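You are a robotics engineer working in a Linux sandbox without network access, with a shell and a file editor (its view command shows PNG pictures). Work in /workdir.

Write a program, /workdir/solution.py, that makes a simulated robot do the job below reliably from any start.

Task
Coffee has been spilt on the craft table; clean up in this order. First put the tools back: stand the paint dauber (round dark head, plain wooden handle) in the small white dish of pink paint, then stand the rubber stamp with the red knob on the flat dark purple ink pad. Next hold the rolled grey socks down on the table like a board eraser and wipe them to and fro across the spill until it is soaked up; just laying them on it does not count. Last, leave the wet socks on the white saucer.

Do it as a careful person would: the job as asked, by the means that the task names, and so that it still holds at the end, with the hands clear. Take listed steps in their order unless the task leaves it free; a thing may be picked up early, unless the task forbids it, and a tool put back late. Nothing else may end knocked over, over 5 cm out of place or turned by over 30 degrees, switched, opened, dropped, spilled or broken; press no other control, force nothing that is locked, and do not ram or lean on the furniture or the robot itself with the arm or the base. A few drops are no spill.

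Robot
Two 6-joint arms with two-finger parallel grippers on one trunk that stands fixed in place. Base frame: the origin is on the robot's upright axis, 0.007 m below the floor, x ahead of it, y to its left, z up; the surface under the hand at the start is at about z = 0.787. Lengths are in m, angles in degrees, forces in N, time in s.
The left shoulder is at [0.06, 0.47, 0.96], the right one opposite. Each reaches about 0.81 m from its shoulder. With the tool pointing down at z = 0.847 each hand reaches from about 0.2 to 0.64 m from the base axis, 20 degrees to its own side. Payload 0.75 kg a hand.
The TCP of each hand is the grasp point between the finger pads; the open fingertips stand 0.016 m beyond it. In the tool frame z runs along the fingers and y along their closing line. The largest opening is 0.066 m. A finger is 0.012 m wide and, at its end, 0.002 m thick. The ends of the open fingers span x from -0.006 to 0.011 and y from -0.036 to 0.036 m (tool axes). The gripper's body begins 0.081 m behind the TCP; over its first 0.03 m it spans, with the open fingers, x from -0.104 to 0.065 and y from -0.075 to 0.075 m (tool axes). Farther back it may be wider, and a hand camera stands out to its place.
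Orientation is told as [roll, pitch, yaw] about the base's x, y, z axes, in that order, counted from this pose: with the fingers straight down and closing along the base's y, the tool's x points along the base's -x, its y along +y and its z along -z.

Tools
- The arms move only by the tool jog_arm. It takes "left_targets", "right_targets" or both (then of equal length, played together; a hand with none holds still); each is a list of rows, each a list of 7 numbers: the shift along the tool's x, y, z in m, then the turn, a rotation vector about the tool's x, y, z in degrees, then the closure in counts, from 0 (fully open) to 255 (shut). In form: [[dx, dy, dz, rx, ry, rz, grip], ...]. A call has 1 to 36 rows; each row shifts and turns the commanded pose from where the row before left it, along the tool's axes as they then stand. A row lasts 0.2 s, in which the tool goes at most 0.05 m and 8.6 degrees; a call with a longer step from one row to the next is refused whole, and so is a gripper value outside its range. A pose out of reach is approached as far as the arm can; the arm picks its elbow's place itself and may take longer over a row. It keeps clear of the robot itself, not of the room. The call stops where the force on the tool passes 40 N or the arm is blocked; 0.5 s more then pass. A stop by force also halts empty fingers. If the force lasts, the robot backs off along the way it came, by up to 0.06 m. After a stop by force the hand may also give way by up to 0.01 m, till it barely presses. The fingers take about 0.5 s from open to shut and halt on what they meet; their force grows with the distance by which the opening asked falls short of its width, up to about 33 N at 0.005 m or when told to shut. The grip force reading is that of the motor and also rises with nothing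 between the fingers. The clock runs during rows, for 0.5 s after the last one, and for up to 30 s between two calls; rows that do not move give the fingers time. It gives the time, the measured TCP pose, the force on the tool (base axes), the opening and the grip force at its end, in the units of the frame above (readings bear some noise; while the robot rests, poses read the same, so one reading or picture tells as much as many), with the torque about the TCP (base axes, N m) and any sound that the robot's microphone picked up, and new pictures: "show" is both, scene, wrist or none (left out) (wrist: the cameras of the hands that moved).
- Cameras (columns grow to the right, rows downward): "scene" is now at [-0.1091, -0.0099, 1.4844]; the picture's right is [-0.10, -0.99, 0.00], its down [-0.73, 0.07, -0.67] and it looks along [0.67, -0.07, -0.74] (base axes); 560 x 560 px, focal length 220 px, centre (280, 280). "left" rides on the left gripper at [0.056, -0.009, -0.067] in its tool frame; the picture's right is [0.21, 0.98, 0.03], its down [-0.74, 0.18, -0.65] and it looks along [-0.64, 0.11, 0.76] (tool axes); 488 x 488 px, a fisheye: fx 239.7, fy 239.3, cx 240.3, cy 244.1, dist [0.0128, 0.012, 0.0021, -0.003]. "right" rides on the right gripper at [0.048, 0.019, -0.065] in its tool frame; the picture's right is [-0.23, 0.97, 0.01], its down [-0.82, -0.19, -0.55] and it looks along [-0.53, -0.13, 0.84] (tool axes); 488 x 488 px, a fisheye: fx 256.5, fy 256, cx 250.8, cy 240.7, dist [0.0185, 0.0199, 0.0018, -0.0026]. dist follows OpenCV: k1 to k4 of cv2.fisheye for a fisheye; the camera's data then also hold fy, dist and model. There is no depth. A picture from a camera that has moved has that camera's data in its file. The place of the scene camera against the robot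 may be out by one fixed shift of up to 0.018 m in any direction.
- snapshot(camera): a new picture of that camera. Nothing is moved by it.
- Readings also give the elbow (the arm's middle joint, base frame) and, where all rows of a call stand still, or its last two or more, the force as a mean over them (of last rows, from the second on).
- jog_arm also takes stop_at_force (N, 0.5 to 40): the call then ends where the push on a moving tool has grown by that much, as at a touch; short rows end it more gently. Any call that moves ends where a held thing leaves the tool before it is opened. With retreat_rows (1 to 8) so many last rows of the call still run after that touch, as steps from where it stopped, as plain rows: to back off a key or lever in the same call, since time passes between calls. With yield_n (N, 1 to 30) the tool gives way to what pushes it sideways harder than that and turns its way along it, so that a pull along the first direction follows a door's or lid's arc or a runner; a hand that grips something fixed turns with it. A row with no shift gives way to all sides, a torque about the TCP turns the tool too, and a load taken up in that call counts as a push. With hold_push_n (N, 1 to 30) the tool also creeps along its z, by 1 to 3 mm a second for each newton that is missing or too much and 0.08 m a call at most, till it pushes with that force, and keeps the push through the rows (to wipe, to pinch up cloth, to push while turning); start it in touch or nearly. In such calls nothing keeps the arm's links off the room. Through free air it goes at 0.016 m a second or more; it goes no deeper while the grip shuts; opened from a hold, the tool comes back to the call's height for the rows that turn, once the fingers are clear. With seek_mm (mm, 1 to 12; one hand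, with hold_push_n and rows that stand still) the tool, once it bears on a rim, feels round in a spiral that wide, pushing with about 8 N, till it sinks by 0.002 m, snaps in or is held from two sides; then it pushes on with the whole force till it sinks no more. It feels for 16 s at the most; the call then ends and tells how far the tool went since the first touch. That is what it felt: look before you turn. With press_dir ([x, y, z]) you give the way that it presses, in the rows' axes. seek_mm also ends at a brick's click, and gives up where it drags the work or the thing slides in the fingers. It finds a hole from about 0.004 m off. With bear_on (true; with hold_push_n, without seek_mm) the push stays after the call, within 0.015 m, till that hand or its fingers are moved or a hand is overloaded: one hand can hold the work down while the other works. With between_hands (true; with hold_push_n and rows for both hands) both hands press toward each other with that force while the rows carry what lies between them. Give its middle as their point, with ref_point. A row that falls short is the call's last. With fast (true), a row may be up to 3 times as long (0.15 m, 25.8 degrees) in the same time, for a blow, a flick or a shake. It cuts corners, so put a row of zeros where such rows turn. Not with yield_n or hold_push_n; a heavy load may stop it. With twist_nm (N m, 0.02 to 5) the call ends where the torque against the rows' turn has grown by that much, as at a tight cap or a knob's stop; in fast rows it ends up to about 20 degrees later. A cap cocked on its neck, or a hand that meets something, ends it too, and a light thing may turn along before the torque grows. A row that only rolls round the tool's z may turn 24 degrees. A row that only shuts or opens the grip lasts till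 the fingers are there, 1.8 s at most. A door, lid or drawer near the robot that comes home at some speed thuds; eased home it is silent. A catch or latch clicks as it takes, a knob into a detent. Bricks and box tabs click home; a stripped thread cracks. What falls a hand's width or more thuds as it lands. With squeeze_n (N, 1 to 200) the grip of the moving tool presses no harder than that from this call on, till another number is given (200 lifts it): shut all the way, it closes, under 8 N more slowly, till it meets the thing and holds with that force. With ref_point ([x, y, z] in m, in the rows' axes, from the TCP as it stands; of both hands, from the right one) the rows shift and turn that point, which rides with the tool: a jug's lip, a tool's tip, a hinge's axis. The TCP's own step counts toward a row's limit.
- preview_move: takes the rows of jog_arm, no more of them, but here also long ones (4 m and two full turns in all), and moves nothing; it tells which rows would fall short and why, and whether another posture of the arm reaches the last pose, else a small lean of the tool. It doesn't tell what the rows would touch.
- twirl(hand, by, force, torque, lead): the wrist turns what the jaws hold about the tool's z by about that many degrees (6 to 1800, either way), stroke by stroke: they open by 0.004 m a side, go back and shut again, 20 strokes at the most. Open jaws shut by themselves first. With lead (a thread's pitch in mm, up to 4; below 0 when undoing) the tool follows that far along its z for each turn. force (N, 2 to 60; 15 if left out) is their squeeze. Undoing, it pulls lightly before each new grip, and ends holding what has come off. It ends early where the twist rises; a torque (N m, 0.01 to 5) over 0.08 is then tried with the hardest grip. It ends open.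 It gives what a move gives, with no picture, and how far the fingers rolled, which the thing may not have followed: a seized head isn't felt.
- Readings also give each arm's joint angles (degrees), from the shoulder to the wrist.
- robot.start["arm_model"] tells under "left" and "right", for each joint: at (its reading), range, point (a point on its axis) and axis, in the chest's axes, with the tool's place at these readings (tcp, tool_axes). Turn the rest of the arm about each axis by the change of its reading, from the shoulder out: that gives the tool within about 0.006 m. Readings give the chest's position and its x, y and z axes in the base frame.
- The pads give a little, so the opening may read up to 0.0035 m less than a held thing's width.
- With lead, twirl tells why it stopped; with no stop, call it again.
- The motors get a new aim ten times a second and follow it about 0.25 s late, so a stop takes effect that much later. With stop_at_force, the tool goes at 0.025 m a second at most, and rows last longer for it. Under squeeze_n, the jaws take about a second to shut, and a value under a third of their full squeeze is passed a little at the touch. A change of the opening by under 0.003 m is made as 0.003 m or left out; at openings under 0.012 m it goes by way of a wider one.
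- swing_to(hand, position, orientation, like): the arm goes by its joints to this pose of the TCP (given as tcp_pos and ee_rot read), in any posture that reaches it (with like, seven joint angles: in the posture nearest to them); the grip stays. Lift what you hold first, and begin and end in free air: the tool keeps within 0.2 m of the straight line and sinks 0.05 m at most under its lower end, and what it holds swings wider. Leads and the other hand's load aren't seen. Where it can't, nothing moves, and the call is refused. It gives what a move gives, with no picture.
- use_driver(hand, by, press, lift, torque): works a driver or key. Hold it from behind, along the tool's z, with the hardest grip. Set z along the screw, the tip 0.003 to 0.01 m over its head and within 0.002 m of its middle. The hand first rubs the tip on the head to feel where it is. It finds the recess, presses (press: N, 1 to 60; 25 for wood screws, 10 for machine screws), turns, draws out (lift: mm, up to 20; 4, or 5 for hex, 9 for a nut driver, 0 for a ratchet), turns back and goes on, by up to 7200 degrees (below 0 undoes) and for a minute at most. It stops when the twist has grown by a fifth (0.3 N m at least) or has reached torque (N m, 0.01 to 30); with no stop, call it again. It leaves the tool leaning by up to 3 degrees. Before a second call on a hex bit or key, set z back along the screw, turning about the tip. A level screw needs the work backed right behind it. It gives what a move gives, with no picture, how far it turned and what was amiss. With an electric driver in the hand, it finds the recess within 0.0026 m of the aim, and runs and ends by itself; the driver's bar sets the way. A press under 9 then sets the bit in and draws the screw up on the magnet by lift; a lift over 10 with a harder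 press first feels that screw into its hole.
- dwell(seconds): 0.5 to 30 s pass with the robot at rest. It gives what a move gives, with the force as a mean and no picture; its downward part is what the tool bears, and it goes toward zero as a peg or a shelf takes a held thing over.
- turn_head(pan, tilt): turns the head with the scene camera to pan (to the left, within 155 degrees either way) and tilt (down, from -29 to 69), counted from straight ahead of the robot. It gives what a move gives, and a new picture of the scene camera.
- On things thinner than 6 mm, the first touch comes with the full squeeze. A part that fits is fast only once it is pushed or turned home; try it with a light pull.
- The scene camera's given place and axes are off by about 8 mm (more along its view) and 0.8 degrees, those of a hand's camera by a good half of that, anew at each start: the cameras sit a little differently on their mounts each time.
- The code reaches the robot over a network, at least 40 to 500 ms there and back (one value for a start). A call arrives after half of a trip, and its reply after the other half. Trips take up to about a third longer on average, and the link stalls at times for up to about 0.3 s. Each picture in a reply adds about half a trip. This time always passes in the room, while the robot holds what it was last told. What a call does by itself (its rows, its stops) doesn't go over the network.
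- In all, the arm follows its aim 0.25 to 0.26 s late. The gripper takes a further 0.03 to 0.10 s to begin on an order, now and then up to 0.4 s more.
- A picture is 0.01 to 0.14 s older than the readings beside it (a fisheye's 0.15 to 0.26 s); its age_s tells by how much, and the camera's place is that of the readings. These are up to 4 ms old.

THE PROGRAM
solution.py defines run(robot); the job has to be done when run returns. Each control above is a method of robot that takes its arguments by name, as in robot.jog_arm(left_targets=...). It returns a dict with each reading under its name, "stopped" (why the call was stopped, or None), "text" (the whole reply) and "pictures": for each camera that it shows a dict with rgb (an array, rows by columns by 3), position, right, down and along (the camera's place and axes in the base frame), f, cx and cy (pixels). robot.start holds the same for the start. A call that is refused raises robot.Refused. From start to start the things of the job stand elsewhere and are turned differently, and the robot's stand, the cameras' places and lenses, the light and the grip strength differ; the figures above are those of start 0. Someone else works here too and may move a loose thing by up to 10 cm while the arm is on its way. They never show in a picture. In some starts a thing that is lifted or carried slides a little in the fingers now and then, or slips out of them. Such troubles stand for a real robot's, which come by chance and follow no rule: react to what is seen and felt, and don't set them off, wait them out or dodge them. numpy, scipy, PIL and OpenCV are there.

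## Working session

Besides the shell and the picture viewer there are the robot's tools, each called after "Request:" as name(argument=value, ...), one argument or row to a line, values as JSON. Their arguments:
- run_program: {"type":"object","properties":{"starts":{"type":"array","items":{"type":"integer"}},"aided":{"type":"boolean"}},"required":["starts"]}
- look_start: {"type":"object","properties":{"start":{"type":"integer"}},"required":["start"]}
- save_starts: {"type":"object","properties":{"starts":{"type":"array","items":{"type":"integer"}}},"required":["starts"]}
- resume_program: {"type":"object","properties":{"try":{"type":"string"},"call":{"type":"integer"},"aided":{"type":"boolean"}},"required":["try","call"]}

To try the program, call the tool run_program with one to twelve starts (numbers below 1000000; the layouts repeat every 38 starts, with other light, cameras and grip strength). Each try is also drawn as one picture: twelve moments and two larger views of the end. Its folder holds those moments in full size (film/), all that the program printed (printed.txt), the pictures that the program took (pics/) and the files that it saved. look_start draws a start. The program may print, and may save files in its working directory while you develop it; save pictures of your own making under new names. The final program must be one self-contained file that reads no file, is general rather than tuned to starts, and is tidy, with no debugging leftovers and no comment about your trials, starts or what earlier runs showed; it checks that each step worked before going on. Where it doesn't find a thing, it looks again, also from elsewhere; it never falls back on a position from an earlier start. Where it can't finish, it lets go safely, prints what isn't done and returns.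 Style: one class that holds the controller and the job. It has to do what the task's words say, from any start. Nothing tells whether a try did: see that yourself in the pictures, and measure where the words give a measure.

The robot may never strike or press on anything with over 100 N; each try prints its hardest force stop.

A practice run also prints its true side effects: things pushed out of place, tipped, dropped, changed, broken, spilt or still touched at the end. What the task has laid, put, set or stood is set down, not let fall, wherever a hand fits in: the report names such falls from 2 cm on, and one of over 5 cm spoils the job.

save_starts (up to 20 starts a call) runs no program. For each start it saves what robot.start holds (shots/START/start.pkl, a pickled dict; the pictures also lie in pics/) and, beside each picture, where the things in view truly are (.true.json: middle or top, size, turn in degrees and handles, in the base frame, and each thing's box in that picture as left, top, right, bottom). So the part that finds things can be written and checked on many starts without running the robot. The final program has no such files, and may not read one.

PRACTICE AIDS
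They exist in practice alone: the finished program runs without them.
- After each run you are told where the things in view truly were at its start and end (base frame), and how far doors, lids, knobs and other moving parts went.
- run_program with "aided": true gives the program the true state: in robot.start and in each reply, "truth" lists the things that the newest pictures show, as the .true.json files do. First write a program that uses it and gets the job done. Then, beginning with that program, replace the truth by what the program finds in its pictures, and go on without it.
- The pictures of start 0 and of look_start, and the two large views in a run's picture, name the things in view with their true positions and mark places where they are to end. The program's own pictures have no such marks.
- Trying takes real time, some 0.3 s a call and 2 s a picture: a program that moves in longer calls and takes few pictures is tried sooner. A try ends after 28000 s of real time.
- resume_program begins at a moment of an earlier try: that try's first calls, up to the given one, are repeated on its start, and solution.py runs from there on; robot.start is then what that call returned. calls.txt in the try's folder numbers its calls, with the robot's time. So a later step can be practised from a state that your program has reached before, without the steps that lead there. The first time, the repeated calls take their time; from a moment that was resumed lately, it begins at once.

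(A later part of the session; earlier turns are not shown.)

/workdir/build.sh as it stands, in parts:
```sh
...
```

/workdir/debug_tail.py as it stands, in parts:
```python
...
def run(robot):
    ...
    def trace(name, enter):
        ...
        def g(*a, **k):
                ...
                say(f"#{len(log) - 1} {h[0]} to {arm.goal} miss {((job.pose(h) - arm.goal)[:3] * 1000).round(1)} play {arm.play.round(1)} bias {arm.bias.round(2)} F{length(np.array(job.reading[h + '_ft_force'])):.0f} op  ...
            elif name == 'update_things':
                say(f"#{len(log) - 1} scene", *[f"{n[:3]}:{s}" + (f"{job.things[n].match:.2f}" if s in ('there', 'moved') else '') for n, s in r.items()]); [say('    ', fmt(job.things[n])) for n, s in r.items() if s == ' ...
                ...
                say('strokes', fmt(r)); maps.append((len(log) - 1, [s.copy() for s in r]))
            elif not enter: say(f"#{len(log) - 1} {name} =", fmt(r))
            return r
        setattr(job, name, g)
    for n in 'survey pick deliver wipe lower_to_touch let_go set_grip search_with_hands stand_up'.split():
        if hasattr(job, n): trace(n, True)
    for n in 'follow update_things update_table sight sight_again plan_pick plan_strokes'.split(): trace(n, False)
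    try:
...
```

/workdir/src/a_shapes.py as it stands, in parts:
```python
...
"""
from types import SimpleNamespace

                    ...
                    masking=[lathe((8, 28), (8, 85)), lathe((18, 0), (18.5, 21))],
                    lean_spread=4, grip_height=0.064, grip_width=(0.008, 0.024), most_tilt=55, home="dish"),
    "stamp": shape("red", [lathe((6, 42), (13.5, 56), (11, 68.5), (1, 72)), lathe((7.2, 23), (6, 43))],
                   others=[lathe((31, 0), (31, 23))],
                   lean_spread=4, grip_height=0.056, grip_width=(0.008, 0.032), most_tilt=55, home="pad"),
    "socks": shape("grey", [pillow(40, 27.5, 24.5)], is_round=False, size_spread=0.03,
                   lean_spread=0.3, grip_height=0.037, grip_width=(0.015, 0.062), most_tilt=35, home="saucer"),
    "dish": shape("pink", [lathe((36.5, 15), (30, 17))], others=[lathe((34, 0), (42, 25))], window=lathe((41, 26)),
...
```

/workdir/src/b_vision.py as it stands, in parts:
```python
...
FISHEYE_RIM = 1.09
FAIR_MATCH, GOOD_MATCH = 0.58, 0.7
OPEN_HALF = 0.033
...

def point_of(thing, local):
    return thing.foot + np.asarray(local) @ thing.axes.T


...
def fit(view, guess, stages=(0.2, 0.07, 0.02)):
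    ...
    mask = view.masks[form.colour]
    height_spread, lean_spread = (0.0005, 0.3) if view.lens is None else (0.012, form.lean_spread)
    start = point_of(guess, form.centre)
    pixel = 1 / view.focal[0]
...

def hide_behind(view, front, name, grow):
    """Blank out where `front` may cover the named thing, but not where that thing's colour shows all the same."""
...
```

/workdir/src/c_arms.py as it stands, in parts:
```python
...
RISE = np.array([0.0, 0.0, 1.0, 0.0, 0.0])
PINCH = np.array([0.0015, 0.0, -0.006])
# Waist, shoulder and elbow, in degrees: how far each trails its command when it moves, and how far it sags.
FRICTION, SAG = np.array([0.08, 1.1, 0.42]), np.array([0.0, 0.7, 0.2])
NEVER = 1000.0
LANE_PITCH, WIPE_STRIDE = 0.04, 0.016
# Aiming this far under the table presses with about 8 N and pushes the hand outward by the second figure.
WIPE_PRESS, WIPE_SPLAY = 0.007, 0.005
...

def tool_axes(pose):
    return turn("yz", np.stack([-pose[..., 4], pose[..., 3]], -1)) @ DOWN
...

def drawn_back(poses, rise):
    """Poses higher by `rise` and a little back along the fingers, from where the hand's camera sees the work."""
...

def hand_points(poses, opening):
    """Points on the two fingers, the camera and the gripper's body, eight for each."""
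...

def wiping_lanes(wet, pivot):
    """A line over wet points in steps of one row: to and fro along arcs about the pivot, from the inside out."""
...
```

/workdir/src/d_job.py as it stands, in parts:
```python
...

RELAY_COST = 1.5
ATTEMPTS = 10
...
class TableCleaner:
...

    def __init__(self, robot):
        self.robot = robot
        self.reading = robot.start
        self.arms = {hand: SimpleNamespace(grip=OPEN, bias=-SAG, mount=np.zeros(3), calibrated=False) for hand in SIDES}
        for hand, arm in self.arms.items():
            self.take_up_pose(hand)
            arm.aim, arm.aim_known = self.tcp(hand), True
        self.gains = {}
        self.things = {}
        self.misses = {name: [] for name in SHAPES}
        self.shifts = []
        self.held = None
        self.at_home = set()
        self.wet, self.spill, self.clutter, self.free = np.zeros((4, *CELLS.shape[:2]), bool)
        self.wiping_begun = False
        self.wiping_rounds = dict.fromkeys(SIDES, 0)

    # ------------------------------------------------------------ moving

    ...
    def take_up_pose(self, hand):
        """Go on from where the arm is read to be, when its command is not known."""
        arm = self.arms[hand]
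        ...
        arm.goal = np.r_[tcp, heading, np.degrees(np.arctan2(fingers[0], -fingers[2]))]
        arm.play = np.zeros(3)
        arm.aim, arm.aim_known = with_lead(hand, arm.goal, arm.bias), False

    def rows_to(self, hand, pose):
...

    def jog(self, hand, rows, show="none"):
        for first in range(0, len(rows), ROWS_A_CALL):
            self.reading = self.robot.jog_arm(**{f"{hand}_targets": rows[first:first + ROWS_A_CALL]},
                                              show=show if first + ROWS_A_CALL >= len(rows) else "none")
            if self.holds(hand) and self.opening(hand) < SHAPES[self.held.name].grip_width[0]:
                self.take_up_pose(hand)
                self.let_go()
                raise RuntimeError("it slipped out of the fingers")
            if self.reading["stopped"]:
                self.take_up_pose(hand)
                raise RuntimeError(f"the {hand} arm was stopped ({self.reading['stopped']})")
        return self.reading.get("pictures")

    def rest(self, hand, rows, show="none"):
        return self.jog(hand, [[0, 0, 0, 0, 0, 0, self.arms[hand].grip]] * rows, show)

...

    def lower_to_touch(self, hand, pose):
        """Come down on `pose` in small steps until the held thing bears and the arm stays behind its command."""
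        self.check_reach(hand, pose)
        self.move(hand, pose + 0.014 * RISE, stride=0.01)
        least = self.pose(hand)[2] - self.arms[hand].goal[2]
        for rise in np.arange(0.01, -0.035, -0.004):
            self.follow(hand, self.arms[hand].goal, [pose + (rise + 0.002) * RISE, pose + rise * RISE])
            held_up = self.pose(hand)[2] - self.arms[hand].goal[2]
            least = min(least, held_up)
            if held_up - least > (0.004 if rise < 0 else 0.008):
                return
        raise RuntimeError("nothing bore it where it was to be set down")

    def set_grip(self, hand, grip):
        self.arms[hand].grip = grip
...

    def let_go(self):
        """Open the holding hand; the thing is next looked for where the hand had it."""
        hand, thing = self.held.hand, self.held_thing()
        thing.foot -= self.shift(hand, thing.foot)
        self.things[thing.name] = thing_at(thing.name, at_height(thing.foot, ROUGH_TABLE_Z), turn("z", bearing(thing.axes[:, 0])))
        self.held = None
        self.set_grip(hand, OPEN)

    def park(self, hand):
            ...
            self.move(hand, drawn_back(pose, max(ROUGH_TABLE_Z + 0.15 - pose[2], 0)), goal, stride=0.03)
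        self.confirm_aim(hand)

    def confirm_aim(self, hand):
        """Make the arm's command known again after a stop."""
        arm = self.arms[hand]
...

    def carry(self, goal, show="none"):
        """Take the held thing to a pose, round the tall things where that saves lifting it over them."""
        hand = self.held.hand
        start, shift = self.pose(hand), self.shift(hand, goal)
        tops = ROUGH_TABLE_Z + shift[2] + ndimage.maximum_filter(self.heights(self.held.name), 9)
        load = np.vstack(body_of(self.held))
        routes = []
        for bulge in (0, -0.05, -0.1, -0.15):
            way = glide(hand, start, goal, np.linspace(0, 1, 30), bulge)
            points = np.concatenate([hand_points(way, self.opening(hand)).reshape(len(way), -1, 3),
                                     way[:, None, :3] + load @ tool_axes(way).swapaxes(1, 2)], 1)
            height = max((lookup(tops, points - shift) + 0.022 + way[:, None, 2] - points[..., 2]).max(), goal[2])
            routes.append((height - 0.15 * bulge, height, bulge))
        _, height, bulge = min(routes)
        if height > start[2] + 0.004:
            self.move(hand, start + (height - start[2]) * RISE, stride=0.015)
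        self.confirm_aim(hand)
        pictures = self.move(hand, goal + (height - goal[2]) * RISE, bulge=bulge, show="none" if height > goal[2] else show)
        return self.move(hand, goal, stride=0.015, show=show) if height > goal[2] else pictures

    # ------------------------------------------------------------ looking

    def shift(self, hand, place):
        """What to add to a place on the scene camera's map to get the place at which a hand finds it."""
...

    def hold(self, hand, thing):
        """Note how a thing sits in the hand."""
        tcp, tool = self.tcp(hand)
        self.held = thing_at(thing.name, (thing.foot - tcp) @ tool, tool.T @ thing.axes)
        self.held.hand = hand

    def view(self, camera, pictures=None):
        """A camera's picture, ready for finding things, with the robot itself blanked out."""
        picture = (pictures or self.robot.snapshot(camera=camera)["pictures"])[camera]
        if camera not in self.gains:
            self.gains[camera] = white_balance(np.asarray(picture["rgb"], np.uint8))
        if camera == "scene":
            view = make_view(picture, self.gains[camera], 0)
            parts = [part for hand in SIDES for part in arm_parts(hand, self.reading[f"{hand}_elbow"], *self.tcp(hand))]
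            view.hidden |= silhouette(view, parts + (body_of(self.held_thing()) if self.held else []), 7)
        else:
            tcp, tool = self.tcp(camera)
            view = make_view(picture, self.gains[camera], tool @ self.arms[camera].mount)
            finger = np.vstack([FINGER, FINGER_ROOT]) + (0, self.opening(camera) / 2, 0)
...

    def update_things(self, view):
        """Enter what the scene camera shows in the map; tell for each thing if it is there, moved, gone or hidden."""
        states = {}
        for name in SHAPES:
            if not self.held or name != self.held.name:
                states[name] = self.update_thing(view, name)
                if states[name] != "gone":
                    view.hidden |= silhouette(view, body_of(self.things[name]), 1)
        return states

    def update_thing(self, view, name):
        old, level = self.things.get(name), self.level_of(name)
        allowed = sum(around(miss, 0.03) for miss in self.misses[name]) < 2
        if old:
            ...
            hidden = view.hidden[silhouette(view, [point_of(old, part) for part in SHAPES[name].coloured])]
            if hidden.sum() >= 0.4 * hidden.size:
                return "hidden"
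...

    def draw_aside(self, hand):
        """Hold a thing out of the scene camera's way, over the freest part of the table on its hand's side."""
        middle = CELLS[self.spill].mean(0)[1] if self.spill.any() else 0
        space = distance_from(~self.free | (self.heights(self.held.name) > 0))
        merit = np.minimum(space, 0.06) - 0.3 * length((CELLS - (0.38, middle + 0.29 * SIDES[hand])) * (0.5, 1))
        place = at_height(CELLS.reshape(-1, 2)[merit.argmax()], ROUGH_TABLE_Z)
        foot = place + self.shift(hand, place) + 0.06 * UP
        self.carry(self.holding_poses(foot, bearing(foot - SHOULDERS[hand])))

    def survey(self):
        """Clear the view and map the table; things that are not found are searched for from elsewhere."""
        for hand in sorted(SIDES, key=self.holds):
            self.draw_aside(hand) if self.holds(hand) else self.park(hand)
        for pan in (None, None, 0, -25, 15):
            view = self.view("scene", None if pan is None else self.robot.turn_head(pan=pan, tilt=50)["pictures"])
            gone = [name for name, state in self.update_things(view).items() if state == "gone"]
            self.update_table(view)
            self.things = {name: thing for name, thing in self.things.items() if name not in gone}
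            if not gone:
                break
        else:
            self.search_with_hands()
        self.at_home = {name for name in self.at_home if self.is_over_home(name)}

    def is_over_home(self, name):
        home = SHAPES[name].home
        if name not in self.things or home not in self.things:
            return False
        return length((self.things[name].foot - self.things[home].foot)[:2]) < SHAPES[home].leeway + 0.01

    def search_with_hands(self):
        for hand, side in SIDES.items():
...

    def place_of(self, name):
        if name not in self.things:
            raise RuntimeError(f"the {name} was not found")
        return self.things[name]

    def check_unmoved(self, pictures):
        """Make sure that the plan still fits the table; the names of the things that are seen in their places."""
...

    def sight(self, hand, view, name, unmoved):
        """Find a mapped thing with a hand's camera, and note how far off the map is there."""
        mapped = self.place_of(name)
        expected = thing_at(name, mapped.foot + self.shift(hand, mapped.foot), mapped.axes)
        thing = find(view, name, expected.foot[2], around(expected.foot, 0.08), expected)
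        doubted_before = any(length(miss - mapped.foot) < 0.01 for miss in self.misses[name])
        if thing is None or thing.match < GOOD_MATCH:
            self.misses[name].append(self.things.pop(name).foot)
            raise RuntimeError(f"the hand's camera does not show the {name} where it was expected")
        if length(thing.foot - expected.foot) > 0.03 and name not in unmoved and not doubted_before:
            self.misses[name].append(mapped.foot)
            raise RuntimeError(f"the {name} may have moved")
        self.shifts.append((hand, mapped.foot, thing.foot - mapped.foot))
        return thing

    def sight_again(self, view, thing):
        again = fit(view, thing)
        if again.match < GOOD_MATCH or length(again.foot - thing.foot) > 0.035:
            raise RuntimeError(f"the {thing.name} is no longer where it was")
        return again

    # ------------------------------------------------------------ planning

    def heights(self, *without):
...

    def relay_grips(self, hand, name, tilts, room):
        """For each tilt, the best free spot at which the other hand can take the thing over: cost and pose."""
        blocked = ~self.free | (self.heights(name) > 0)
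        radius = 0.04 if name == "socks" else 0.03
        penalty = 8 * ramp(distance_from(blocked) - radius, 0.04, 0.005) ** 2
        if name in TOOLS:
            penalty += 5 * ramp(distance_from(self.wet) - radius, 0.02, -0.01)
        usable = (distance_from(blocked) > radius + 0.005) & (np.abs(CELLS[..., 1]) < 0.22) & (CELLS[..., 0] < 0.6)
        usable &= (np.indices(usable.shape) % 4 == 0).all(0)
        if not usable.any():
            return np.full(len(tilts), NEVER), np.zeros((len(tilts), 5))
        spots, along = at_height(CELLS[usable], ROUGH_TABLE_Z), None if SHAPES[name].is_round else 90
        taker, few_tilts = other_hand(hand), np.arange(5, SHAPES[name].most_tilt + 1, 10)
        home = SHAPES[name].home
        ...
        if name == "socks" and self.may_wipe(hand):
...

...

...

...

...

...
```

View /workdir/v/a.png

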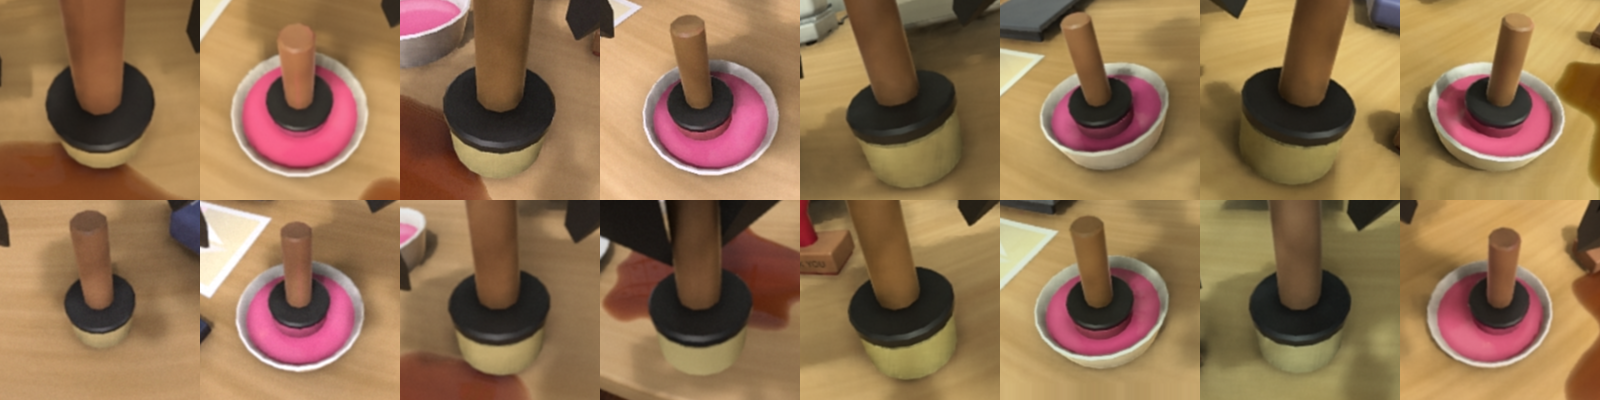

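```bash
cd /workdir && cp -r src src_v1 && python3 - <<'E'
from dev import *
D=load('005_start14')
for i in (42,43,44,45,46,47,48,49,50,56,57,58):
    r=D['log'][i]['r']; t=D['log'][i]['truth']['rolled socks']
    print(i,(np.array(t['centre'])-r['right_tcp_pos']).round(3),r['right_tcp_pos'],t['foot_top_z'],t['tilt'],r['right_opening'])
E
python3 - <<'E'
from ed import *
sub('a','''lean_spread=4, grip_height=0.064, grip_width=(0.008, 0.024), most_tilt=55, home="dish"),''','''lean_spread=4, grip_height=0.064, grip_width=(0.006, 0.024), most_tilt=65, carry_gap=0.022, home="dish"),''')
sub('a','''lean_spread=4, grip_height=0.056, grip_width=(0.008, 0.032), most_tilt=55, home="pad"),''','''lean_spread=4, grip_height=0.056, grip_width=(0.006, 0.032), most_tilt=65, carry_gap=0.022, home="pad"),''')
sub('a','''most_tilt=35, home="saucer"),''','''most_tilt=35, carry_gap=0.035, home="saucer"),''')
sub('b','''def point_of(thing, local):''','''def has_fallen(thing):
    return lean_of(thing) > 25


def point_of(thing, local):''')
sub('b','''FAIR_MATCH, GOOD_MATCH = 0.58, 0.7''','''FAIR_MATCH, GOOD_MATCH, CLEAN_MATCH = 0.58, 0.7, 0.9''')
sub('c','''PINCH = np.array([0.0015, 0.0, -0.006])
''','''PINCH, TIP_PINCH = np.array([0.0015, 0.0, -0.006]), np.array([0.002, 0.0, 0.005])
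LEAST_TILT, MOST_TILT, SELF_RIGHTING = -52, 65, 12
''')
sub('c','''def drawn_back(poses, rise):''','''def grip_on(thing, heading, tilt):
    """The pose that takes hold of a thing as it stands or lies, with the heading nearest to the given one."""
    form = SHAPES[thing.name]
    if has_fallen(thing) or not form.is_round:
        heading = heading + wrap(bearing(thing.axes[:, 2 if has_fallen(thing) else 0]) - heading, 180)
    pose = np.r_[point_of(thing, form.grip_height * UP), heading, tilt]
    pose[:3] -= tool_axes(pose) @ (TIP_PINCH if has_fallen(thing) else PINCH)
    return pose


def upright_tilt(thing, tool):
    """The hand's tilt at which a thing that is gripped with these tool axes stands upright, and its lean if that is too much."""
    up = thing.axes[:, 2] @ tool
    wanted = np.degrees(np.arctan2(-up[0], -up[2]))
    tilt = np.clip(wanted, LEAST_TILT, MOST_TILT)
    return tilt, abs(wanted - tilt)


def drawn_back(poses, rise):''')

sub('d','RELAY_COST = 1.5','RELAY_COST = 2.5')
put('d','__init__','''
    def __init__(self, robot):
        self.robot = robot
        self.reading = robot.start
        self.arms = {hand: SimpleNamespace(grip=OPEN, bias=-SAG, mount=np.zeros(3)) for hand in SIDES}
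        for hand in SIDES:
            self.take_up_pose(hand)
        self.gains = {}
        self.things = {}
        self.lost = set(SHAPES)
        self.misses = {name: [] for name in SHAPES}
        self.shifts = []
        self.held = None
        self.at_home = set()
        self.wet, self.spill, self.clutter, self.free = np.zeros((4, *CELLS.shape[:2]), bool)
        self.wiping_begun = False
        self.wiping_rounds = dict.fromkeys(SIDES, 0)
''')
sub('d','''"""Go on from where the arm is read to be, when its command is not known."""''','''"""Go on from where the arm is read to be, which is its command at the start and after a stop."""''')
sub('d','''        arm.play = np.zeros(3)
        arm.aim, arm.aim_known = with_lead(hand, arm.goal, arm.bias), False
''','''        arm.aim, arm.play = (tcp, tool), np.zeros(3)
''')
put('d','jog','''
    def jog(self, hand, rows, show="none"):
        for first in range(0, len(rows), ROWS_A_CALL):
            self.reading = self.robot.jog_arm(**{f"{hand}_targets": rows[first:first + ROWS_A_CALL]},
                                              show=show if first + ROWS_A_CALL >= len(rows) else "none")
            stopped = self.reading["stopped"]
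            if stopped:
                self.take_up_pose(hand)
            if self.holds(hand) and self.opening(hand) < SHAPES[self.held.name].grip_width[0]:
                self.let_go()
                raise RuntimeError("it slipped out of the fingers")
            if stopped:
                raise RuntimeError(stopped)
        return self.reading.get("pictures")
''')
put('d','move','''
    def travel(self, hand, poses, show):
        """Follow poses through free air, and learn from where the arm comes to rest."""
        pictures = self.follow(hand, self.pose(hand), poses, show)
        missing = arm_angles(hand, poses[-1]) - arm_angles(hand, self.pose(hand))
        self.arms[hand].bias = np.clip(self.arms[hand].bias + 0.7 * missing, -SAG - 1.2, -SAG + 1.2)
        return pictures

    def move(self, hand, *goals, stride=0.02, show="none"):
        stops = [self.pose(hand), *goals]
        return self.travel(hand, np.vstack([eased(hand, a, b, stride) for a, b in zip(stops, stops[1:])]), show)
''')
put('d','lower_to_touch','''
    def lower_to_touch(self, hand, pose):
        """Come down on `pose` in small steps until the held thing bears: the arm stops short or is pushed up."""
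        self.check_reach(hand, pose)
        arm, gap = self.arms[hand], SHAPES[self.held.name].carry_gap - 0.008
        self.move(hand, pose + gap * RISE, stride=0.01)
        for rise in np.arange(gap - 0.004, -0.035, -0.004):
            before = self.pose(hand)[2]
            self.follow(hand, arm.goal, [pose + (rise + 0.002) * RISE, pose + rise * RISE])
            height = self.pose(hand)[2]
            if before - height < 0.002 and (height - arm.goal[2] > 0.0045 or self.reading[f"{hand}_ft_force"][2] > 12):
                return
        raise RuntimeError("nothing bore it where it was to be set down")
''')
put('d','let_go','''
    def let_go(self):
        """Open the holding hand; the thing is next looked for where the hand had it."""
        hand, thing = self.held.hand, self.held_thing()
        self.enter(hand, thing)
        self.held = None
        self.set_grip(hand, OPEN)
''')
sub('d','''        self.confirm_aim(hand)

    def confirm_aim''','''
    def confirm_aim''')
put('d','confirm_aim','')
put('d','carry','''
    def carry(self, goal, show="none"):
        """Take the held thing to a pose low over the table, round tall things where that saves lifting it over them."""
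        hand, name = self.held.hand, self.held.name
        start, shift = self.pose(hand), self.shift(hand, goal)
        tops = ROUGH_TABLE_Z + shift[2] + SHAPES[name].carry_gap + ndimage.maximum_filter(self.heights(name), 9)
        load = np.vstack(body_of(self.held))
        routes = []
        for bulge in (0, -0.04, -0.08, -0.12):
            way = np.vstack([start, eased(hand, start, goal, 0.016, bulge)])
            points = np.concatenate([hand_points(way, self.opening(hand)).reshape(len(way), -1, 3),
                                     way[:, None, :3] + load @ tool_axes(way).swapaxes(1, 2)], 1)
            needed = way[:, 2] + (lookup(tops, points - shift) - points[..., 2]).max(1)
            needed[[0, -1]] = np.maximum(needed, way[:, 2])[[0, -1]]
            rows_apart = np.abs(np.subtract.outer(range(len(way)), range(len(way))))
            way[:, 2] = (needed - CLIMB * np.maximum(rows_apart - 1, 0)).max(1)
            routes.append((way[:, 2].mean() + 0.03 * edge_risk(way).mean() - 0.05 * bulge, way))
        way = min(routes, key=lambda route: route[0])[1]
        if way[0, 2] > start[2] + 0.004:
            self.move(hand, way[0], stride=0.012)
        descent = eased(hand, way[-1], goal, 0.012) if way[-1, 2] > goal[2] + 0.001 else way[:0]
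        return self.travel(hand, np.vstack([way[1:], descent]), show)
''')
sub('c','''NEVER = 1000.0
''','''NEVER = 1000.0
CLIMB = 0.01
''')
sub('c','''def wiping_lanes(''','''def edge_risk(places):
    """From 0 to 1: how near places are to the table's front edge, over which a dropped thing may roll."""
    return ramp(places[..., 0], STAND_EDGE + 0.24, STAND_EDGE + 0.1)


def wiping_lanes(''')
put('d','hold','''
    def hold(self, hand, thing):
        """Note how a thing sits in the hand, and with which tilt and on which point (its sole) it is to be set down."""
        tcp, tool = self.tcp(hand)
        tilt, lean = upright_tilt(thing, tool)
        sole, corners = thing.foot, np.vstack(body_of(thing))
        if lean > SELF_RIGHTING + 4:
            tilt, sole = self.pose(hand)[4], at_height(corners.mean(0), corners[:, 2].min())
        self.held = thing_at(thing.name, (thing.foot - tcp) @ tool, tool.T @ thing.axes)
        vars(self.held).update(hand=hand, tilt=tilt, sole=(sole - tcp) @ tool, stands=sole is thing.foot)

    def enter(self, hand, thing):
        """Put a thing on the map, as a hand has found it."""
        foot = thing.foot - self.shift(hand, thing.foot)
        upright = thing_at(thing.name, at_height(foot, ROUGH_TABLE_Z), turn("z", bearing(thing.axes[:, 0])))
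        self.things[thing.name] = thing_at(thing.name, foot, thing.axes) if has_fallen(thing) else upright
        self.lost.discard(thing.name)
''')
put('d','update_things','''
    def update_things(self, view):
        """Enter what the scene camera shows in the map; tell for each thing if it is there, moved, gone or hidden."""
        states = {}
        for name in SHAPES:
            if not self.held or name != self.held.name:
                states[name] = self.update_thing(view, name)
                if states[name] == "moved":
                    self.lost.discard(name)
                if states[name] != "gone":
                    view.hidden |= silhouette(view, body_of(self.things[name]), 1)
        return states
''')
sub('d','''            if hidden.sum() >= 0.4 * hidden.size:''','''            if hidden.sum() >= 0.4 * hidden.size or has_fallen(old):''')
put('d','draw_aside','''
    def draw_aside(self, hand):
        """Hold a thing out of the scene camera's way, over a free part of the table on its hand's side."""
        middle = CELLS[self.spill].mean(0)[1] if self.spill.any() else 0
        self.carry(self.resting_pose((0.4, middle + 0.29 * SIDES[hand])) + SHAPES[self.held.name].carry_gap * RISE)
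''')
put('d','survey','''
    def survey(self):
        """Clear the view and map the table; things that are not found are searched for from elsewhere."""
        for hand in sorted(SIDES, key=self.holds):
            self.draw_aside(hand) if self.holds(hand) else self.park(hand)
        for pan in (None, None, 0, -25, 15):
            view = self.view("scene", None if pan is None else self.robot.turn_head(pan=pan, tilt=50)["pictures"])
            self.lost |= {name for name, state in self.update_things(view).items() if state == "gone"}
            self.update_table(view)
            if len(self.things) == len(SHAPES) and self.spill.any():
                break
        for name in sorted(self.lost):
            self.search_with_hands(name)
        self.at_home = {name for name in self.at_home if self.is_over_home(name)}
''')
put('d','is_over_home','''
    def is_over_home(self, name):
        home = SHAPES[name].home
        if self.lost & {name, home} or has_fallen(self.things[name]):
            return False
        return length((self.things[name].foot - self.things[home].foot)[:2]) < SHAPES[home].leeway + 0.01
''')
put('d','search_with_hands','''
    def search_with_hands(self, name):
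        """Look down on the table from place after place, beginning where the thing was last seen."""
        last = self.things[name].foot[:2] if name in self.things else np.array([0.42, -0.1])
        places = [np.array([x, y]) for x in (0.33, 0.52) for y in np.arange(-0.6, 0.5, 0.15)]
        for place in [last, *sorted(places, key=lambda place: length(place - last))[:6 if name in self.things else None]]:
            hand = other_hand(self.held.hand) if self.held else nearer_hand(place)
            if not self.held:
                self.park(other_hand(hand))
            elif hand != nearer_hand(place):
                continue
            view = self.view(hand, self.move(hand, lookout(hand, place), stride=0.03, show="wrist"))
            thing = find_any_way_up(view, name, ROUGH_TABLE_Z + self.shift(hand, place)[2], around(place, 0.2))
            if thing and thing.match > GOOD_MATCH and thing.in_view > 0.7:
                self.enter(hand, thing)
                break
        for hand in SIDES:
            if not self.holds(hand):
                self.park(hand)
''')
sub('c','''def tool_axes(pose):''','''def nearer_hand(place):
    return "left" if place[1] > 0 else "right"


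def tool_axes(pose):''')
sub('c','''def hand_points(''','''def lookout(hand, place):
    """A pose high over the table from which the hand's camera looks down on a place."""
    outward = place[:2] - SHOULDERS[hand][:2]
    reach = np.clip(length(outward) - 0.02, 0.25, 0.56)
    return np.r_[SHOULDERS[hand][:2] + reach * unit(outward), ROUGH_TABLE_Z + 0.16, bearing(outward), 8]


def hand_points(''')
put('d','place_of','''
    def place_of(self, name):
        if name in self.lost:
            raise LookupError(f"the {name} was not found")
        return self.things[name]
''')
put('d','sight','''
    def sight(self, hand, view, name, unmoved):
        """Find a mapped thing with a hand's camera, and note how far off the map is there."""
        mapped = self.place_of(name)
        shift = self.shift(hand, mapped.foot)
        expected = thing_at(name, mapped.foot + shift, mapped.axes)
        thing = find_any_way_up(view, name, ROUGH_TABLE_Z + shift[2], around(expected.foot, 0.1), expected)
        doubted_before = any(length(miss - mapped.foot) < 0.01 for miss in self.misses[name])
        if thing is None or thing.match < GOOD_MATCH:
            self.misses[name].append(mapped.foot)
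            self.lost.add(name)
            raise RuntimeError(f"the hand's camera does not show the {name} where it was expected")
        if has_fallen(thing) or has_fallen(mapped):
            self.enter(hand, thing)
            if thing.axes[:, 2] @ mapped.axes[:, 2] < 0.95 or length(thing.foot - expected.foot) > 0.03:
                raise RuntimeError(f"the {name} lies differently than was thought")
        elif length(thing.foot - expected.foot) < 0.025 * bool(self.shifts) or name in unmoved or doubted_before:
            self.shifts.append((hand, mapped.foot, thing.foot - mapped.foot))
        else:
            self.misses[name].append(mapped.foot)
            raise RuntimeError(f"the {name} may have moved")
        return thing
''')
sub('d','''    # ------------------------------------------------------------ planning
''','''    def check_hold(self, view):
        """See if the held tool has slid in the fingers; like colours behind it can blur its outline, so doubt a small gain."""
        before = fit(view, self.held_thing(), stages=())
        now = fit(view, before)
        if now.match > min(CLEAN_MATCH, max(before.match + 0.12, GOOD_MATCH)):
            self.hold(self.held.hand, now)

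    # ------------------------------------------------------------ planning
''')
sub('d','''    def relay_grips(self, hand, name, tilts, room):
        """For each tilt, the best free spot at which the other hand can take the thing over: cost and pose."""
        blocked = ~self.free | (self.heights(name) > 0)
        radius = 0.04 if name == "socks" else 0.03
        penalty = 8 * ramp(distance_from(blocked) - radius, 0.04, 0.005) ** 2
        if name in TOOLS:
            penalty += 5 * ramp(distance_from(self.wet) - radius, 0.02, -0.01)
        usable = (distance_from(blocked) > radius + 0.005) & (np.abs(CELLS[..., 1]) < 0.22) & (CELLS[..., 0] < 0.6)
        usable &= (np.indices(usable.shape) % 4 == 0).all(0)
        if not usable.any():
            return np.full(len(tilts), NEVER), np.zeros((len(tilts), 5))
        spots, along = at_height(CELLS[usable], ROUGH_TABLE_Z), None if SHAPES[name].is_round else 90
''','''    def free_spots(self, name, wanted):
        """Spots among the wanted cells on which a thing can wait, and a penalty for each: crowded, wet or near the edge."""
        space = distance_from(~self.free | (self.heights(name) > 0)) - (0.03 if name in TOOLS else 0.04)
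        penalties = 8 * ramp(space, 0.04, 0.005) ** 2 + NEVER * (space < 0.005) + edge_risk(CELLS)
        if name in TOOLS:
            penalties += 5 * ramp(distance_from(self.wet), 0.05, 0.02) + 2 * edge_risk(CELLS)
        wanted = wanted & (np.indices(wanted.shape) % 4 == 0).all(0)
        return at_height(CELLS[wanted], ROUGH_TABLE_Z), penalties[wanted]

    def resting_pose(self, near):
        """The pose that sets the held thing on a free spot close to `near`."""
        hand, name = self.held.hand, self.held.name
        spots, penalties = self.free_spots(name, around(np.array(near), 0.25))
        shift = self.shift(hand, np.array(near))
        poses = self.easiest_poses(spots + shift)
        return poses[np.argmin(penalties + grip_costs(hand, poses, self.room(name), shift) + 25 * length(spots[:, :2] - near))]

    def relay_grips(self, hand, name, tilts, room):
        """For each tilt, the best free spot at which the other hand can take the thing over: cost and pose."""
        spots, penalties = self.free_spots(name, (np.abs(CELLS[..., 1]) < 0.22) & (CELLS[..., 0] < 0.6))
        usable = penalties < penalties.min() + 12
        spots, along = spots[usable], None if SHAPES[name].is_round else 90
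''')
sub('d','penalty[usable]','penalties[usable]')
put('d','plan_pick','''
    def errand_options(self, hand, thing):
        """Grips on a standing thing, each with what the whole errand then costs."""
        form = SHAPES[thing.name]
        room, tilts = self.room(thing.name, form.home), np.arange(0, form.most_tilt + 1, 5)
        costs, poses = self.grips(hand, thing.name, thing.foot, tilts, room, None if form.is_round else bearing(thing.axes[:, 0]))
        fair = costs[0] < min(costs.min() + 8, NEVER)
        if fair.any():
            onward = [plan(hand, thing.name, tilts[fair], room)[0] for plan in (self.home_grips, self.relay_grips)]
            yield from zip(costs[0, fair] + np.min(onward, 0), poses[0, fair])

    def righting_options(self, hand, thing):
        """Grips on a fallen tool, with their costs; those with which it can only be laid elsewhere cost more."""
        shift, outward = self.shift(hand, thing.foot), bearing(thing.foot - SHOULDERS[hand])
        thing, room = thing_at(thing.name, thing.foot + shift, thing.axes), self.room(thing.name)
        for heading in outward + wrap(bearing(thing.axes[:, 2]) + np.array([0, 180]) - outward):
            for tilt in range(-35, 41, 5):
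                pose = grip_on(thing, heading, tilt)
                lean = upright_tilt(thing, tool_axes(pose))[1]
                yield grip_costs(hand, pose, room, shift) + (0.15 * lean if lean <= SELF_RIGHTING else 10), pose

    def plan_pick(self, name):
        """The hand and the pose with which the thing is best taken."""
        thing = self.place_of(name)
        options = self.righting_options if has_fallen(thing) else self.errand_options
        cost, pose, hand = min(((*option, hand) for hand in SIDES for option in options(hand, thing)),
                               key=lambda option: option[0], default=(NEVER, None, None))
        if cost >= NEVER:
            raise LookupError("no way was found to reach it or its place")
        return hand, pose
''')
sub('d','''            feet = at_height(places, ROUGH_TABLE_Z) + shift
            return self.holding_poses(feet, bearing(feet - SHOULDERS[hand]))
''','''            return self.easiest_poses(at_height(places, ROUGH_TABLE_Z) + shift)
''')
put('d','holding_poses','''
    def holding_poses(self, places, headings):
        """The poses in which the held thing rests on the given places."""
        poses = np.stack(np.broadcast_arrays(*np.moveaxis(places, -1, 0), headings, self.held.tilt), -1)
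        poses[..., :3] -= tool_axes(poses) @ self.held.sole
        return poses

    def easiest_poses(self, places):
        """Holding poses that head straight out from the shoulder, or as little aside as the wrist needs."""
        hand, places = self.held.hand, places[:, None]
        twists = np.arange(0 if self.held.stands else 70, 136, 5)
        poses = self.holding_poses(places, bearing(places - SHOULDERS[hand]) + SIDES[hand] * twists)
        return poses[np.arange(len(poses)), np.argmin(strain(hand, poses) + twists / 80, 1)]
''')
put('d','pick','''
    def approach(self, hand, name, pose):
        pictures = self.move(hand, pose + 0.04 * RISE, pose, stride=0.03, show="both")
        return self.sight(hand, self.view(hand, pictures), name, self.check_unmoved(pictures))

    def pick(self, name):
        """Steer the fingers round a thing by the hand's camera and take it."""
        form = SHAPES[name]
        if not self.shifts:
            hand = nearer_hand(self.place_of(name).foot)
            self.approach(hand, name, lookout(hand, self.place_of(name).foot))
        hand, pose = self.plan_pick(name)
        thing = self.approach(hand, name, drawn_back(pose, 0.08))

        def goal_at(rise):
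            return drawn_back(grip_on(thing, *pose[3:]), rise)

        self.check_reach(hand, goal_at(0))
        for rise, tolerance in ((0.04, 0.005), (0, 0.004 if name in TOOLS else 0.012)):
            for _ in range(4):
                thing = self.sight_again(self.view(hand, self.move(hand, goal_at(rise), stride=0.012, show="wrist")), thing)
                if length((goal_at(rise) - self.pose(hand))[:3] * (1, 1, 0.7)) < tolerance:
                    break
        off_middle = self.tcp(hand)[0] - goal_at(0)[:3]
        self.set_grip(hand, SHUT)
        if not form.grip_width[0] < self.opening(hand) < form.grip_width[1]:
            raise RuntimeError("the fingers did not close on it")
        closing_line = self.tcp(hand)[1][:, 1]
        self.hold(hand, thing_at(name, thing.foot + closing_line * (off_middle @ closing_line), thing.axes))

    def set_down(self, pose):
        """Lower the held thing until it bears, open the hand and draw it back; the pictures from there."""
        hand = self.held.hand
        self.lower_to_touch(hand, pose)
        self.follow(hand, self.pose(hand), [self.pose(hand)])
        self.let_go()
        return self.move(hand, drawn_back(self.pose(hand), 0.07), stride=0.012, show="wrist")

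    def put_by(self):
        """Set the held thing on a free spot in easy reach, upright if the grip allows it."""
        shoulder = SHOULDERS[self.held.hand][:2]
        pose = self.resting_pose(shoulder + 0.48 * unit(self.pose(self.held.hand)[:2] - shoulder))
        self.carry(pose + SHAPES[self.held.name].carry_gap * RISE)
        self.set_down(pose)
''')
put('d','deliver','''
    def deliver(self):
        """Set the held thing down in its place, or else where it can be taken anew by a hand that gets it there."""
        hand, name = self.held.hand, self.held.name
        form, room = SHAPES[name], self.room(name, SHAPES[name].home)
        (home_cost, home_pose), (relay_cost, relay_pose) = (plan(hand, name, np.array([self.held.tilt]), room)
                                                            for plan in (self.home_grips, self.relay_grips))
        if has_fallen(self.held_thing()) or min(home_cost[0], relay_cost[0]) >= NEVER:
            return self.put_by()
        goes_home = home_cost[0] <= relay_cost[0]
        pose = home_pose[0] if goes_home else relay_pose[0]
        foot, heading = pose[:3] + tool_axes(pose) @ PINCH - form.grip_height * UP, pose[3]
        if goes_home and name in TOOLS:
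            self.stand_at_home(foot, heading)
        else:
            pictures = self.carry(self.holding_poses(foot, heading) + (form.carry_gap + 0.012 * goes_home) * RISE, show="both")
            self.check_unmoved(pictures)
            if name in TOOLS:
                self.check_hold(self.view(hand, pictures))
            self.set_down(self.holding_poses(foot, heading))
        if goes_home:
            self.at_home.add(name)

    def stand_at_home(self, foot, heading):
        """Stand the held tool on the middle of its seat, as the hand's camera shows both, and see that it stays so."""
        hand, name = self.held.hand, self.held.name
        home = SHAPES[name].home
        pictures = self.carry(drawn_back(self.holding_poses(foot, heading), 0.02) + 0.022 * RISE, show="both")
        unmoved, view = self.check_unmoved(pictures), self.view(hand, pictures)
        self.check_hold(view)
        hide_behind(view, self.held_thing(), home, 5)
        seat = self.sight(hand, view, home, unmoved)
        foot = point_of(seat, SHAPES[home].seat * UP)
        pose = self.holding_poses(foot, heading)
        self.check_reach(hand, pose)
        self.move(hand, pose + 0.032 * RISE, stride=0.012)
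        view = self.view(hand, self.set_down(pose))
        tool = self.sight_again(view, thing_at(name, foot, np.eye(3)))
        hide_behind(view, tool, home, 3)
        if lean_of(tool) > 18 or length((tool.foot - self.sight_again(view, seat).foot)[:2]) > SHAPES[home].leeway:
            raise RuntimeError(f"it does not stand well on the {home}")
''')
put('d','check_standing','')
sub('d','''self.carry(stroke[0] + 0.025 * RISE, show="scene")''','''self.carry(stroke[0] + SHAPES["socks"].carry_gap * RISE, show="scene")''')
sub('d','''                print(f"{name}: {setback}")
            attempts[name] += 1
''','''                print(f"{name}: {setback}")
            except LookupError as dead_end:
                print(f"{name}: {dead_end}")
                attempts[name] += ATTEMPTS // 3
            attempts[name] += 1
''')
put('d','give_up','''
    def clear_hands(self):
        """Set down whatever is still held, on a free spot or else straight below, and take both hands away."""
        def set_down_here():
            self.set_down(self.pose(self.held.hand) - SHAPES[self.held.name].carry_gap * RISE)

        for release in (self.put_by, set_down_here, set_down_here, self.let_go):
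            with suppress(RuntimeError, self.robot.Refused):
                if self.held:
                    release()
        for hand in SIDES:
            with suppress(RuntimeError, self.robot.Refused):
                self.park(hand)
''')
sub('d','self.give_up()','self.clear_hands()')
sub('a','from types import','from contextlib import suppress\nfrom types import')
sub('b','''def hide_behind(''','''def find_any_way_up(view, name, level, allowed, expected=None):
    return find(view, name, level, allowed, expected)


def hide_behind(''')
s=open('debug_tail.py').read()
s=s.replace("search_with_hands stand_up'","search_with_hands put_by'").replace("plan_pick plan_strokes'","plan_pick plan_strokes check_hold'")
s=s.replace("            elif not enter: say(","            elif name == 'check_hold': say(f'#{len(log) - 1} held', fmt(job.held_thing()), 'tilt', round(job.held.tilt), job.held.foot)\n            elif not enter: say(")
open('debug_tail.py','w').write(s)
E
cat t7.py | head -50
```

```text
42 [ 0.003  0.003 -0.012] [0.2377, -0.3025, 0.8157] [0.779, 0.829] 0 0.0658
43 [ 0.003  0.001 -0.011] [0.2366, -0.3025, 0.8152] [0.779, 0.829] 0 0.0385
44 [ 0.004  0.    -0.012] [0.2384, -0.3002, 0.8543] [0.816, 0.869] 2 0.0385
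45 [-0.001 -0.008 -0.027] [0.435, -0.228, 0.8495] [0.795, 0.851] 5 0.0383
46 [ 0.    -0.008 -0.027] [0.439, -0.2279, 0.8412] [0.787, 0.842] 4 0.0383
47 [ 0.    -0.009 -0.027] [0.438, -0.2264, 0.8322] [0.778, 0.832] 4 0.0383
48 [-0.001 -0.009 -0.026] [0.4387, -0.2264, 0.8315] [0.778, 0.832] 4 0.0383
49 [-0.    -0.009 -0.027] [0.4392, -0.2262, 0.8316] [0.778, 0.832] 4 0.0383
50 [-0.    -0.009 -0.026] [0.4403, -0.2253, 0.8313] [0.778, 0.832] 4 0.0383
56 [ 0.001 -0.01  -0.027] [0.4907, -0.1555, 0.8318] [0.778, 0.832] 4 0.0383
57 [-0.    -0.009 -0.027] [0.4944, -0.1555, 0.8752] [0.82, 0.876] 4 0.0383
58 [-0.003 -0.002 -0.028] [0.349, -0.4312, 0.8807] [0.825, 0.88] 4 0.0383
# offline: plan on the saved starts with true places
from dev import *
class R: Refused=KeyError
for s in range(20):
    d,th=shot(s); r=R(); r.start=d
    j=TableCleaner(r); t0=time.time()
    v=j.view('scene',d['pictures']); j.update_things(v); j.update_table(v)
    off=j.things['saucer'].foot[:2]-th['saucer']['centre'][:2]
    j.free|=(from_above(v,np.ones(v.hidden.shape),.78)<.99)&(CELLS[...,0]>.3)
    for n,t in th.items(): j.things[n]=thing_at(n,at_height(t['centre'][:2]+off,.78),turn('z',t['yaw']+90*(n=='socks')))
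    j.shifts=[('right',np.zeros(3),at_height(-off,0))]
    out=f'{s} wet{j.wet.sum()}'
    for n in ERRANDS:
        h,p=j.plan_pick(n); room=j.room(n)
        c=grip_costs(h,p,room,j.shift(h,p))
        (hc,hp),(rc,rp)=j.home_grips(h,n,[p[4]],room),j.relay_grips(h,n,[p[4]],room)
        out+=f" | {n[:3]} {h[0]} hd{p[3]:.0f} t{p[4]:.0f} c{c:.1f} home{hc[0]:.1f} relay{rc[0]:.1f}"+(f"@{rp[0,:2].round(2)}" if rc<hc else '')
        if n!='socks': j.things[n].foot=j.things[SHAPES[n].home].foot+SHAPES[SHAPES[n].home].seat*UP
    print(out,round(time.time()-t0,1))
```

```bash
cd /workdir && python3 - <<'E'
from ed import *
sub('a','grip_height=0.064','grip_height=0.06')
sub('a','grip_height=0.056','grip_height=0.052')
sub('a','grip_height=0.037','grip_height=0.035')
sub('c','''    pose = np.r_[point_of(thing, form.grip_height * UP), heading, tilt]
    pose[:3] -= tool_axes(pose) @ (TIP_PINCH if has_fallen(thing) else PINCH)
''','''    height, pinch = (form.grip_height + 0.005, TIP_PINCH) if has_fallen(thing) else (form.grip_height, PINCH)
    pose = np.r_[point_of(thing, height * UP), heading, tilt]
    pose[:3] -= tool_axes(pose) @ pinch
''')
sub('b','''    height_spread, lean_spread = (0.0005, 0.3) if view.lens is None else (0.012, form.lean_spread)
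''','''    height_spread, lean_spread = (0.0005, 0.3) if view.lens is None else (0.012, 8 if has_fallen(guess) else form.lean_spread)
''')
put('b','find_any_way_up','''
def edge_contrast(view, thing):
    """How sharply the picture's colour changes across a thing's outline, from 0 to 1."""
    form = SHAPES[thing.name]
    covered = silhouette(view, [point_of(thing, part * thing.size) for part in (*form.coloured, *form.masking)])
    border = covered & ~ndimage.binary_erosion(covered) & ~view.hidden
    colours = np.log(cv2.GaussianBlur(view.rgb, (0, 0), 1.2).astype(np.float32) + 20)
    change = cv2.morphologyEx(colours, cv2.MORPH_GRADIENT, np.ones((7, 7))).max(2)
    return ramp(change[border], 0.08, 0.25).mean() if border.any() else 0.0


def find_any_way_up(view, name, level, allowed, expected=None):
    """As `find`, in a hand's view, but a tool that is not clearly standing is also tried lying and propped up."""
    thing = find(view, name, level, allowed, expected)
    if name not in TOOLS or thing and thing.match > CLEAN_MATCH and not has_fallen(thing):
        return thing
    form, guesses = SHAPES[name], []
    for place in likely_places(view, form, level, allowed)[:3]:
        centre = meet_level(view, unit(place + form.centre - view.eye), level + 0.02)
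        for axes in turn("yz", [(lean, yaw) for lean in (98, 55) for yaw in range(0, 360, 45)]):
            guesses.append(thing_at(name, centre - axes @ form.centre, axes))
    guesses.sort(key=lambda guess: -fit(view, guess, stages=(0.2,)).match)
    found = [fit(view, guess) for guess in guesses[:8]] + ([thing] if thing else [])
    return max((thing for thing in found if thing.match > FAIR_MATCH), default=None,
               key=lambda thing: thing.match + 0.5 * edge_contrast(view, thing) + 0.2 * bare_around(view, thing))
''')
E
cat > exp3.py <<'E'


def EXPERIMENT(job, say, truth):
    rng = np.random.default_rng(int(abs(job.robot.start['left_tcp_pos'][0]) * 1e4))
    carry, todo = job.carry, {'dauber', 'stamp'}
    def bad_carry(goal, show='none'):
        if job.held.name not in todo: return carry(goal, show)
        todo.discard(job.held.name); h = job.held.hand; arm = job.arms[h]
        mid = job.resting_pose((job.pose(h)[:2] + goal[:2]) / 2) + 0.025 * RISE
        carry(mid)
        for _ in range(200):
            p = mid + (0, 0, -0.02, rng.uniform(-130, 130), rng.choice([-60, 60]))
            if strain(h, p) < NEVER and -45 < p[4] < 65: break
            mid[:2] -= 0.002 * unit(mid[:2] - SHOULDERS[h][:2])
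        job.move(h, p + 0.04 * RISE, p)
        say('TOPPLE', p)
        held, job.held = job.held, None
        job.set_grip(h, OPEN); job.move(h, p + 0.08 * RISE, mid + 0.06 * RISE)
        job.held = held
        job.set_grip(h, SHUT)
    job.carry = bad_carry
    pick = job.pick
    def no_socks(name):
        if name == 'socks': raise StopIteration
        pick(name)
    job.pick = no_socks
    try: job.run()
    except StopIteration: print('tools done')
E
python3 t7.py 2>&1 | cut -c1-215; ./build.sh debug_tail.py exp3.py
```

```text
Traceback (most recent call last):
  File "/workdir/t7.py", line 14, in <module>
    h,p=j.plan_pick(n); room=j.room(n)
        ~~~~~~~~~~~^^^
  File "/workdir/src/d_job.py", line 446, in plan_pick
    cost, pose, hand = min(((*option, hand) for hand in SIDES for option in options(hand, thing)),
                       ~~~^^^^^^^^^^^^^^^^^^^^^^^^^^^^^^^^^^^^^^^^^^^^^^^^^^^^^^^^^^^^^^^^^^^^^^^^
  File "/workdir/src/d_job.py", line 446, in <genexpr>
    cost, pose, hand = min(((*option, hand) for hand in SIDES for option in options(hand, thing)),
                                                                            ~~~~~~~^^^^^^^^^^^^^
  File "/workdir/src/d_job.py", line 429, in errand_options
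    onward = [plan(hand, thing.name, tilts[fair], room)[0] for plan in (self.home_grips, self.relay_grips)]
              ~~~~^^^^^^^^^^^^^^^^^^^^^^^^^^^^^^^^^^^^^
  File "/workdir/src/d_job.py", line 385, in home_grips
    costs, poses = self.grips(hand, name, self.place_of(home).foot + SHAPES[home].seat * UP, tilts, room)
                                          ~~~~~~~~~~~~~^^^^^^
  File "/workdir/src/d_job.py", line 307, in place_of
    raise LookupError(f"the {name} was not found")
LookupError: the dish was not found
1360 solution.py
```

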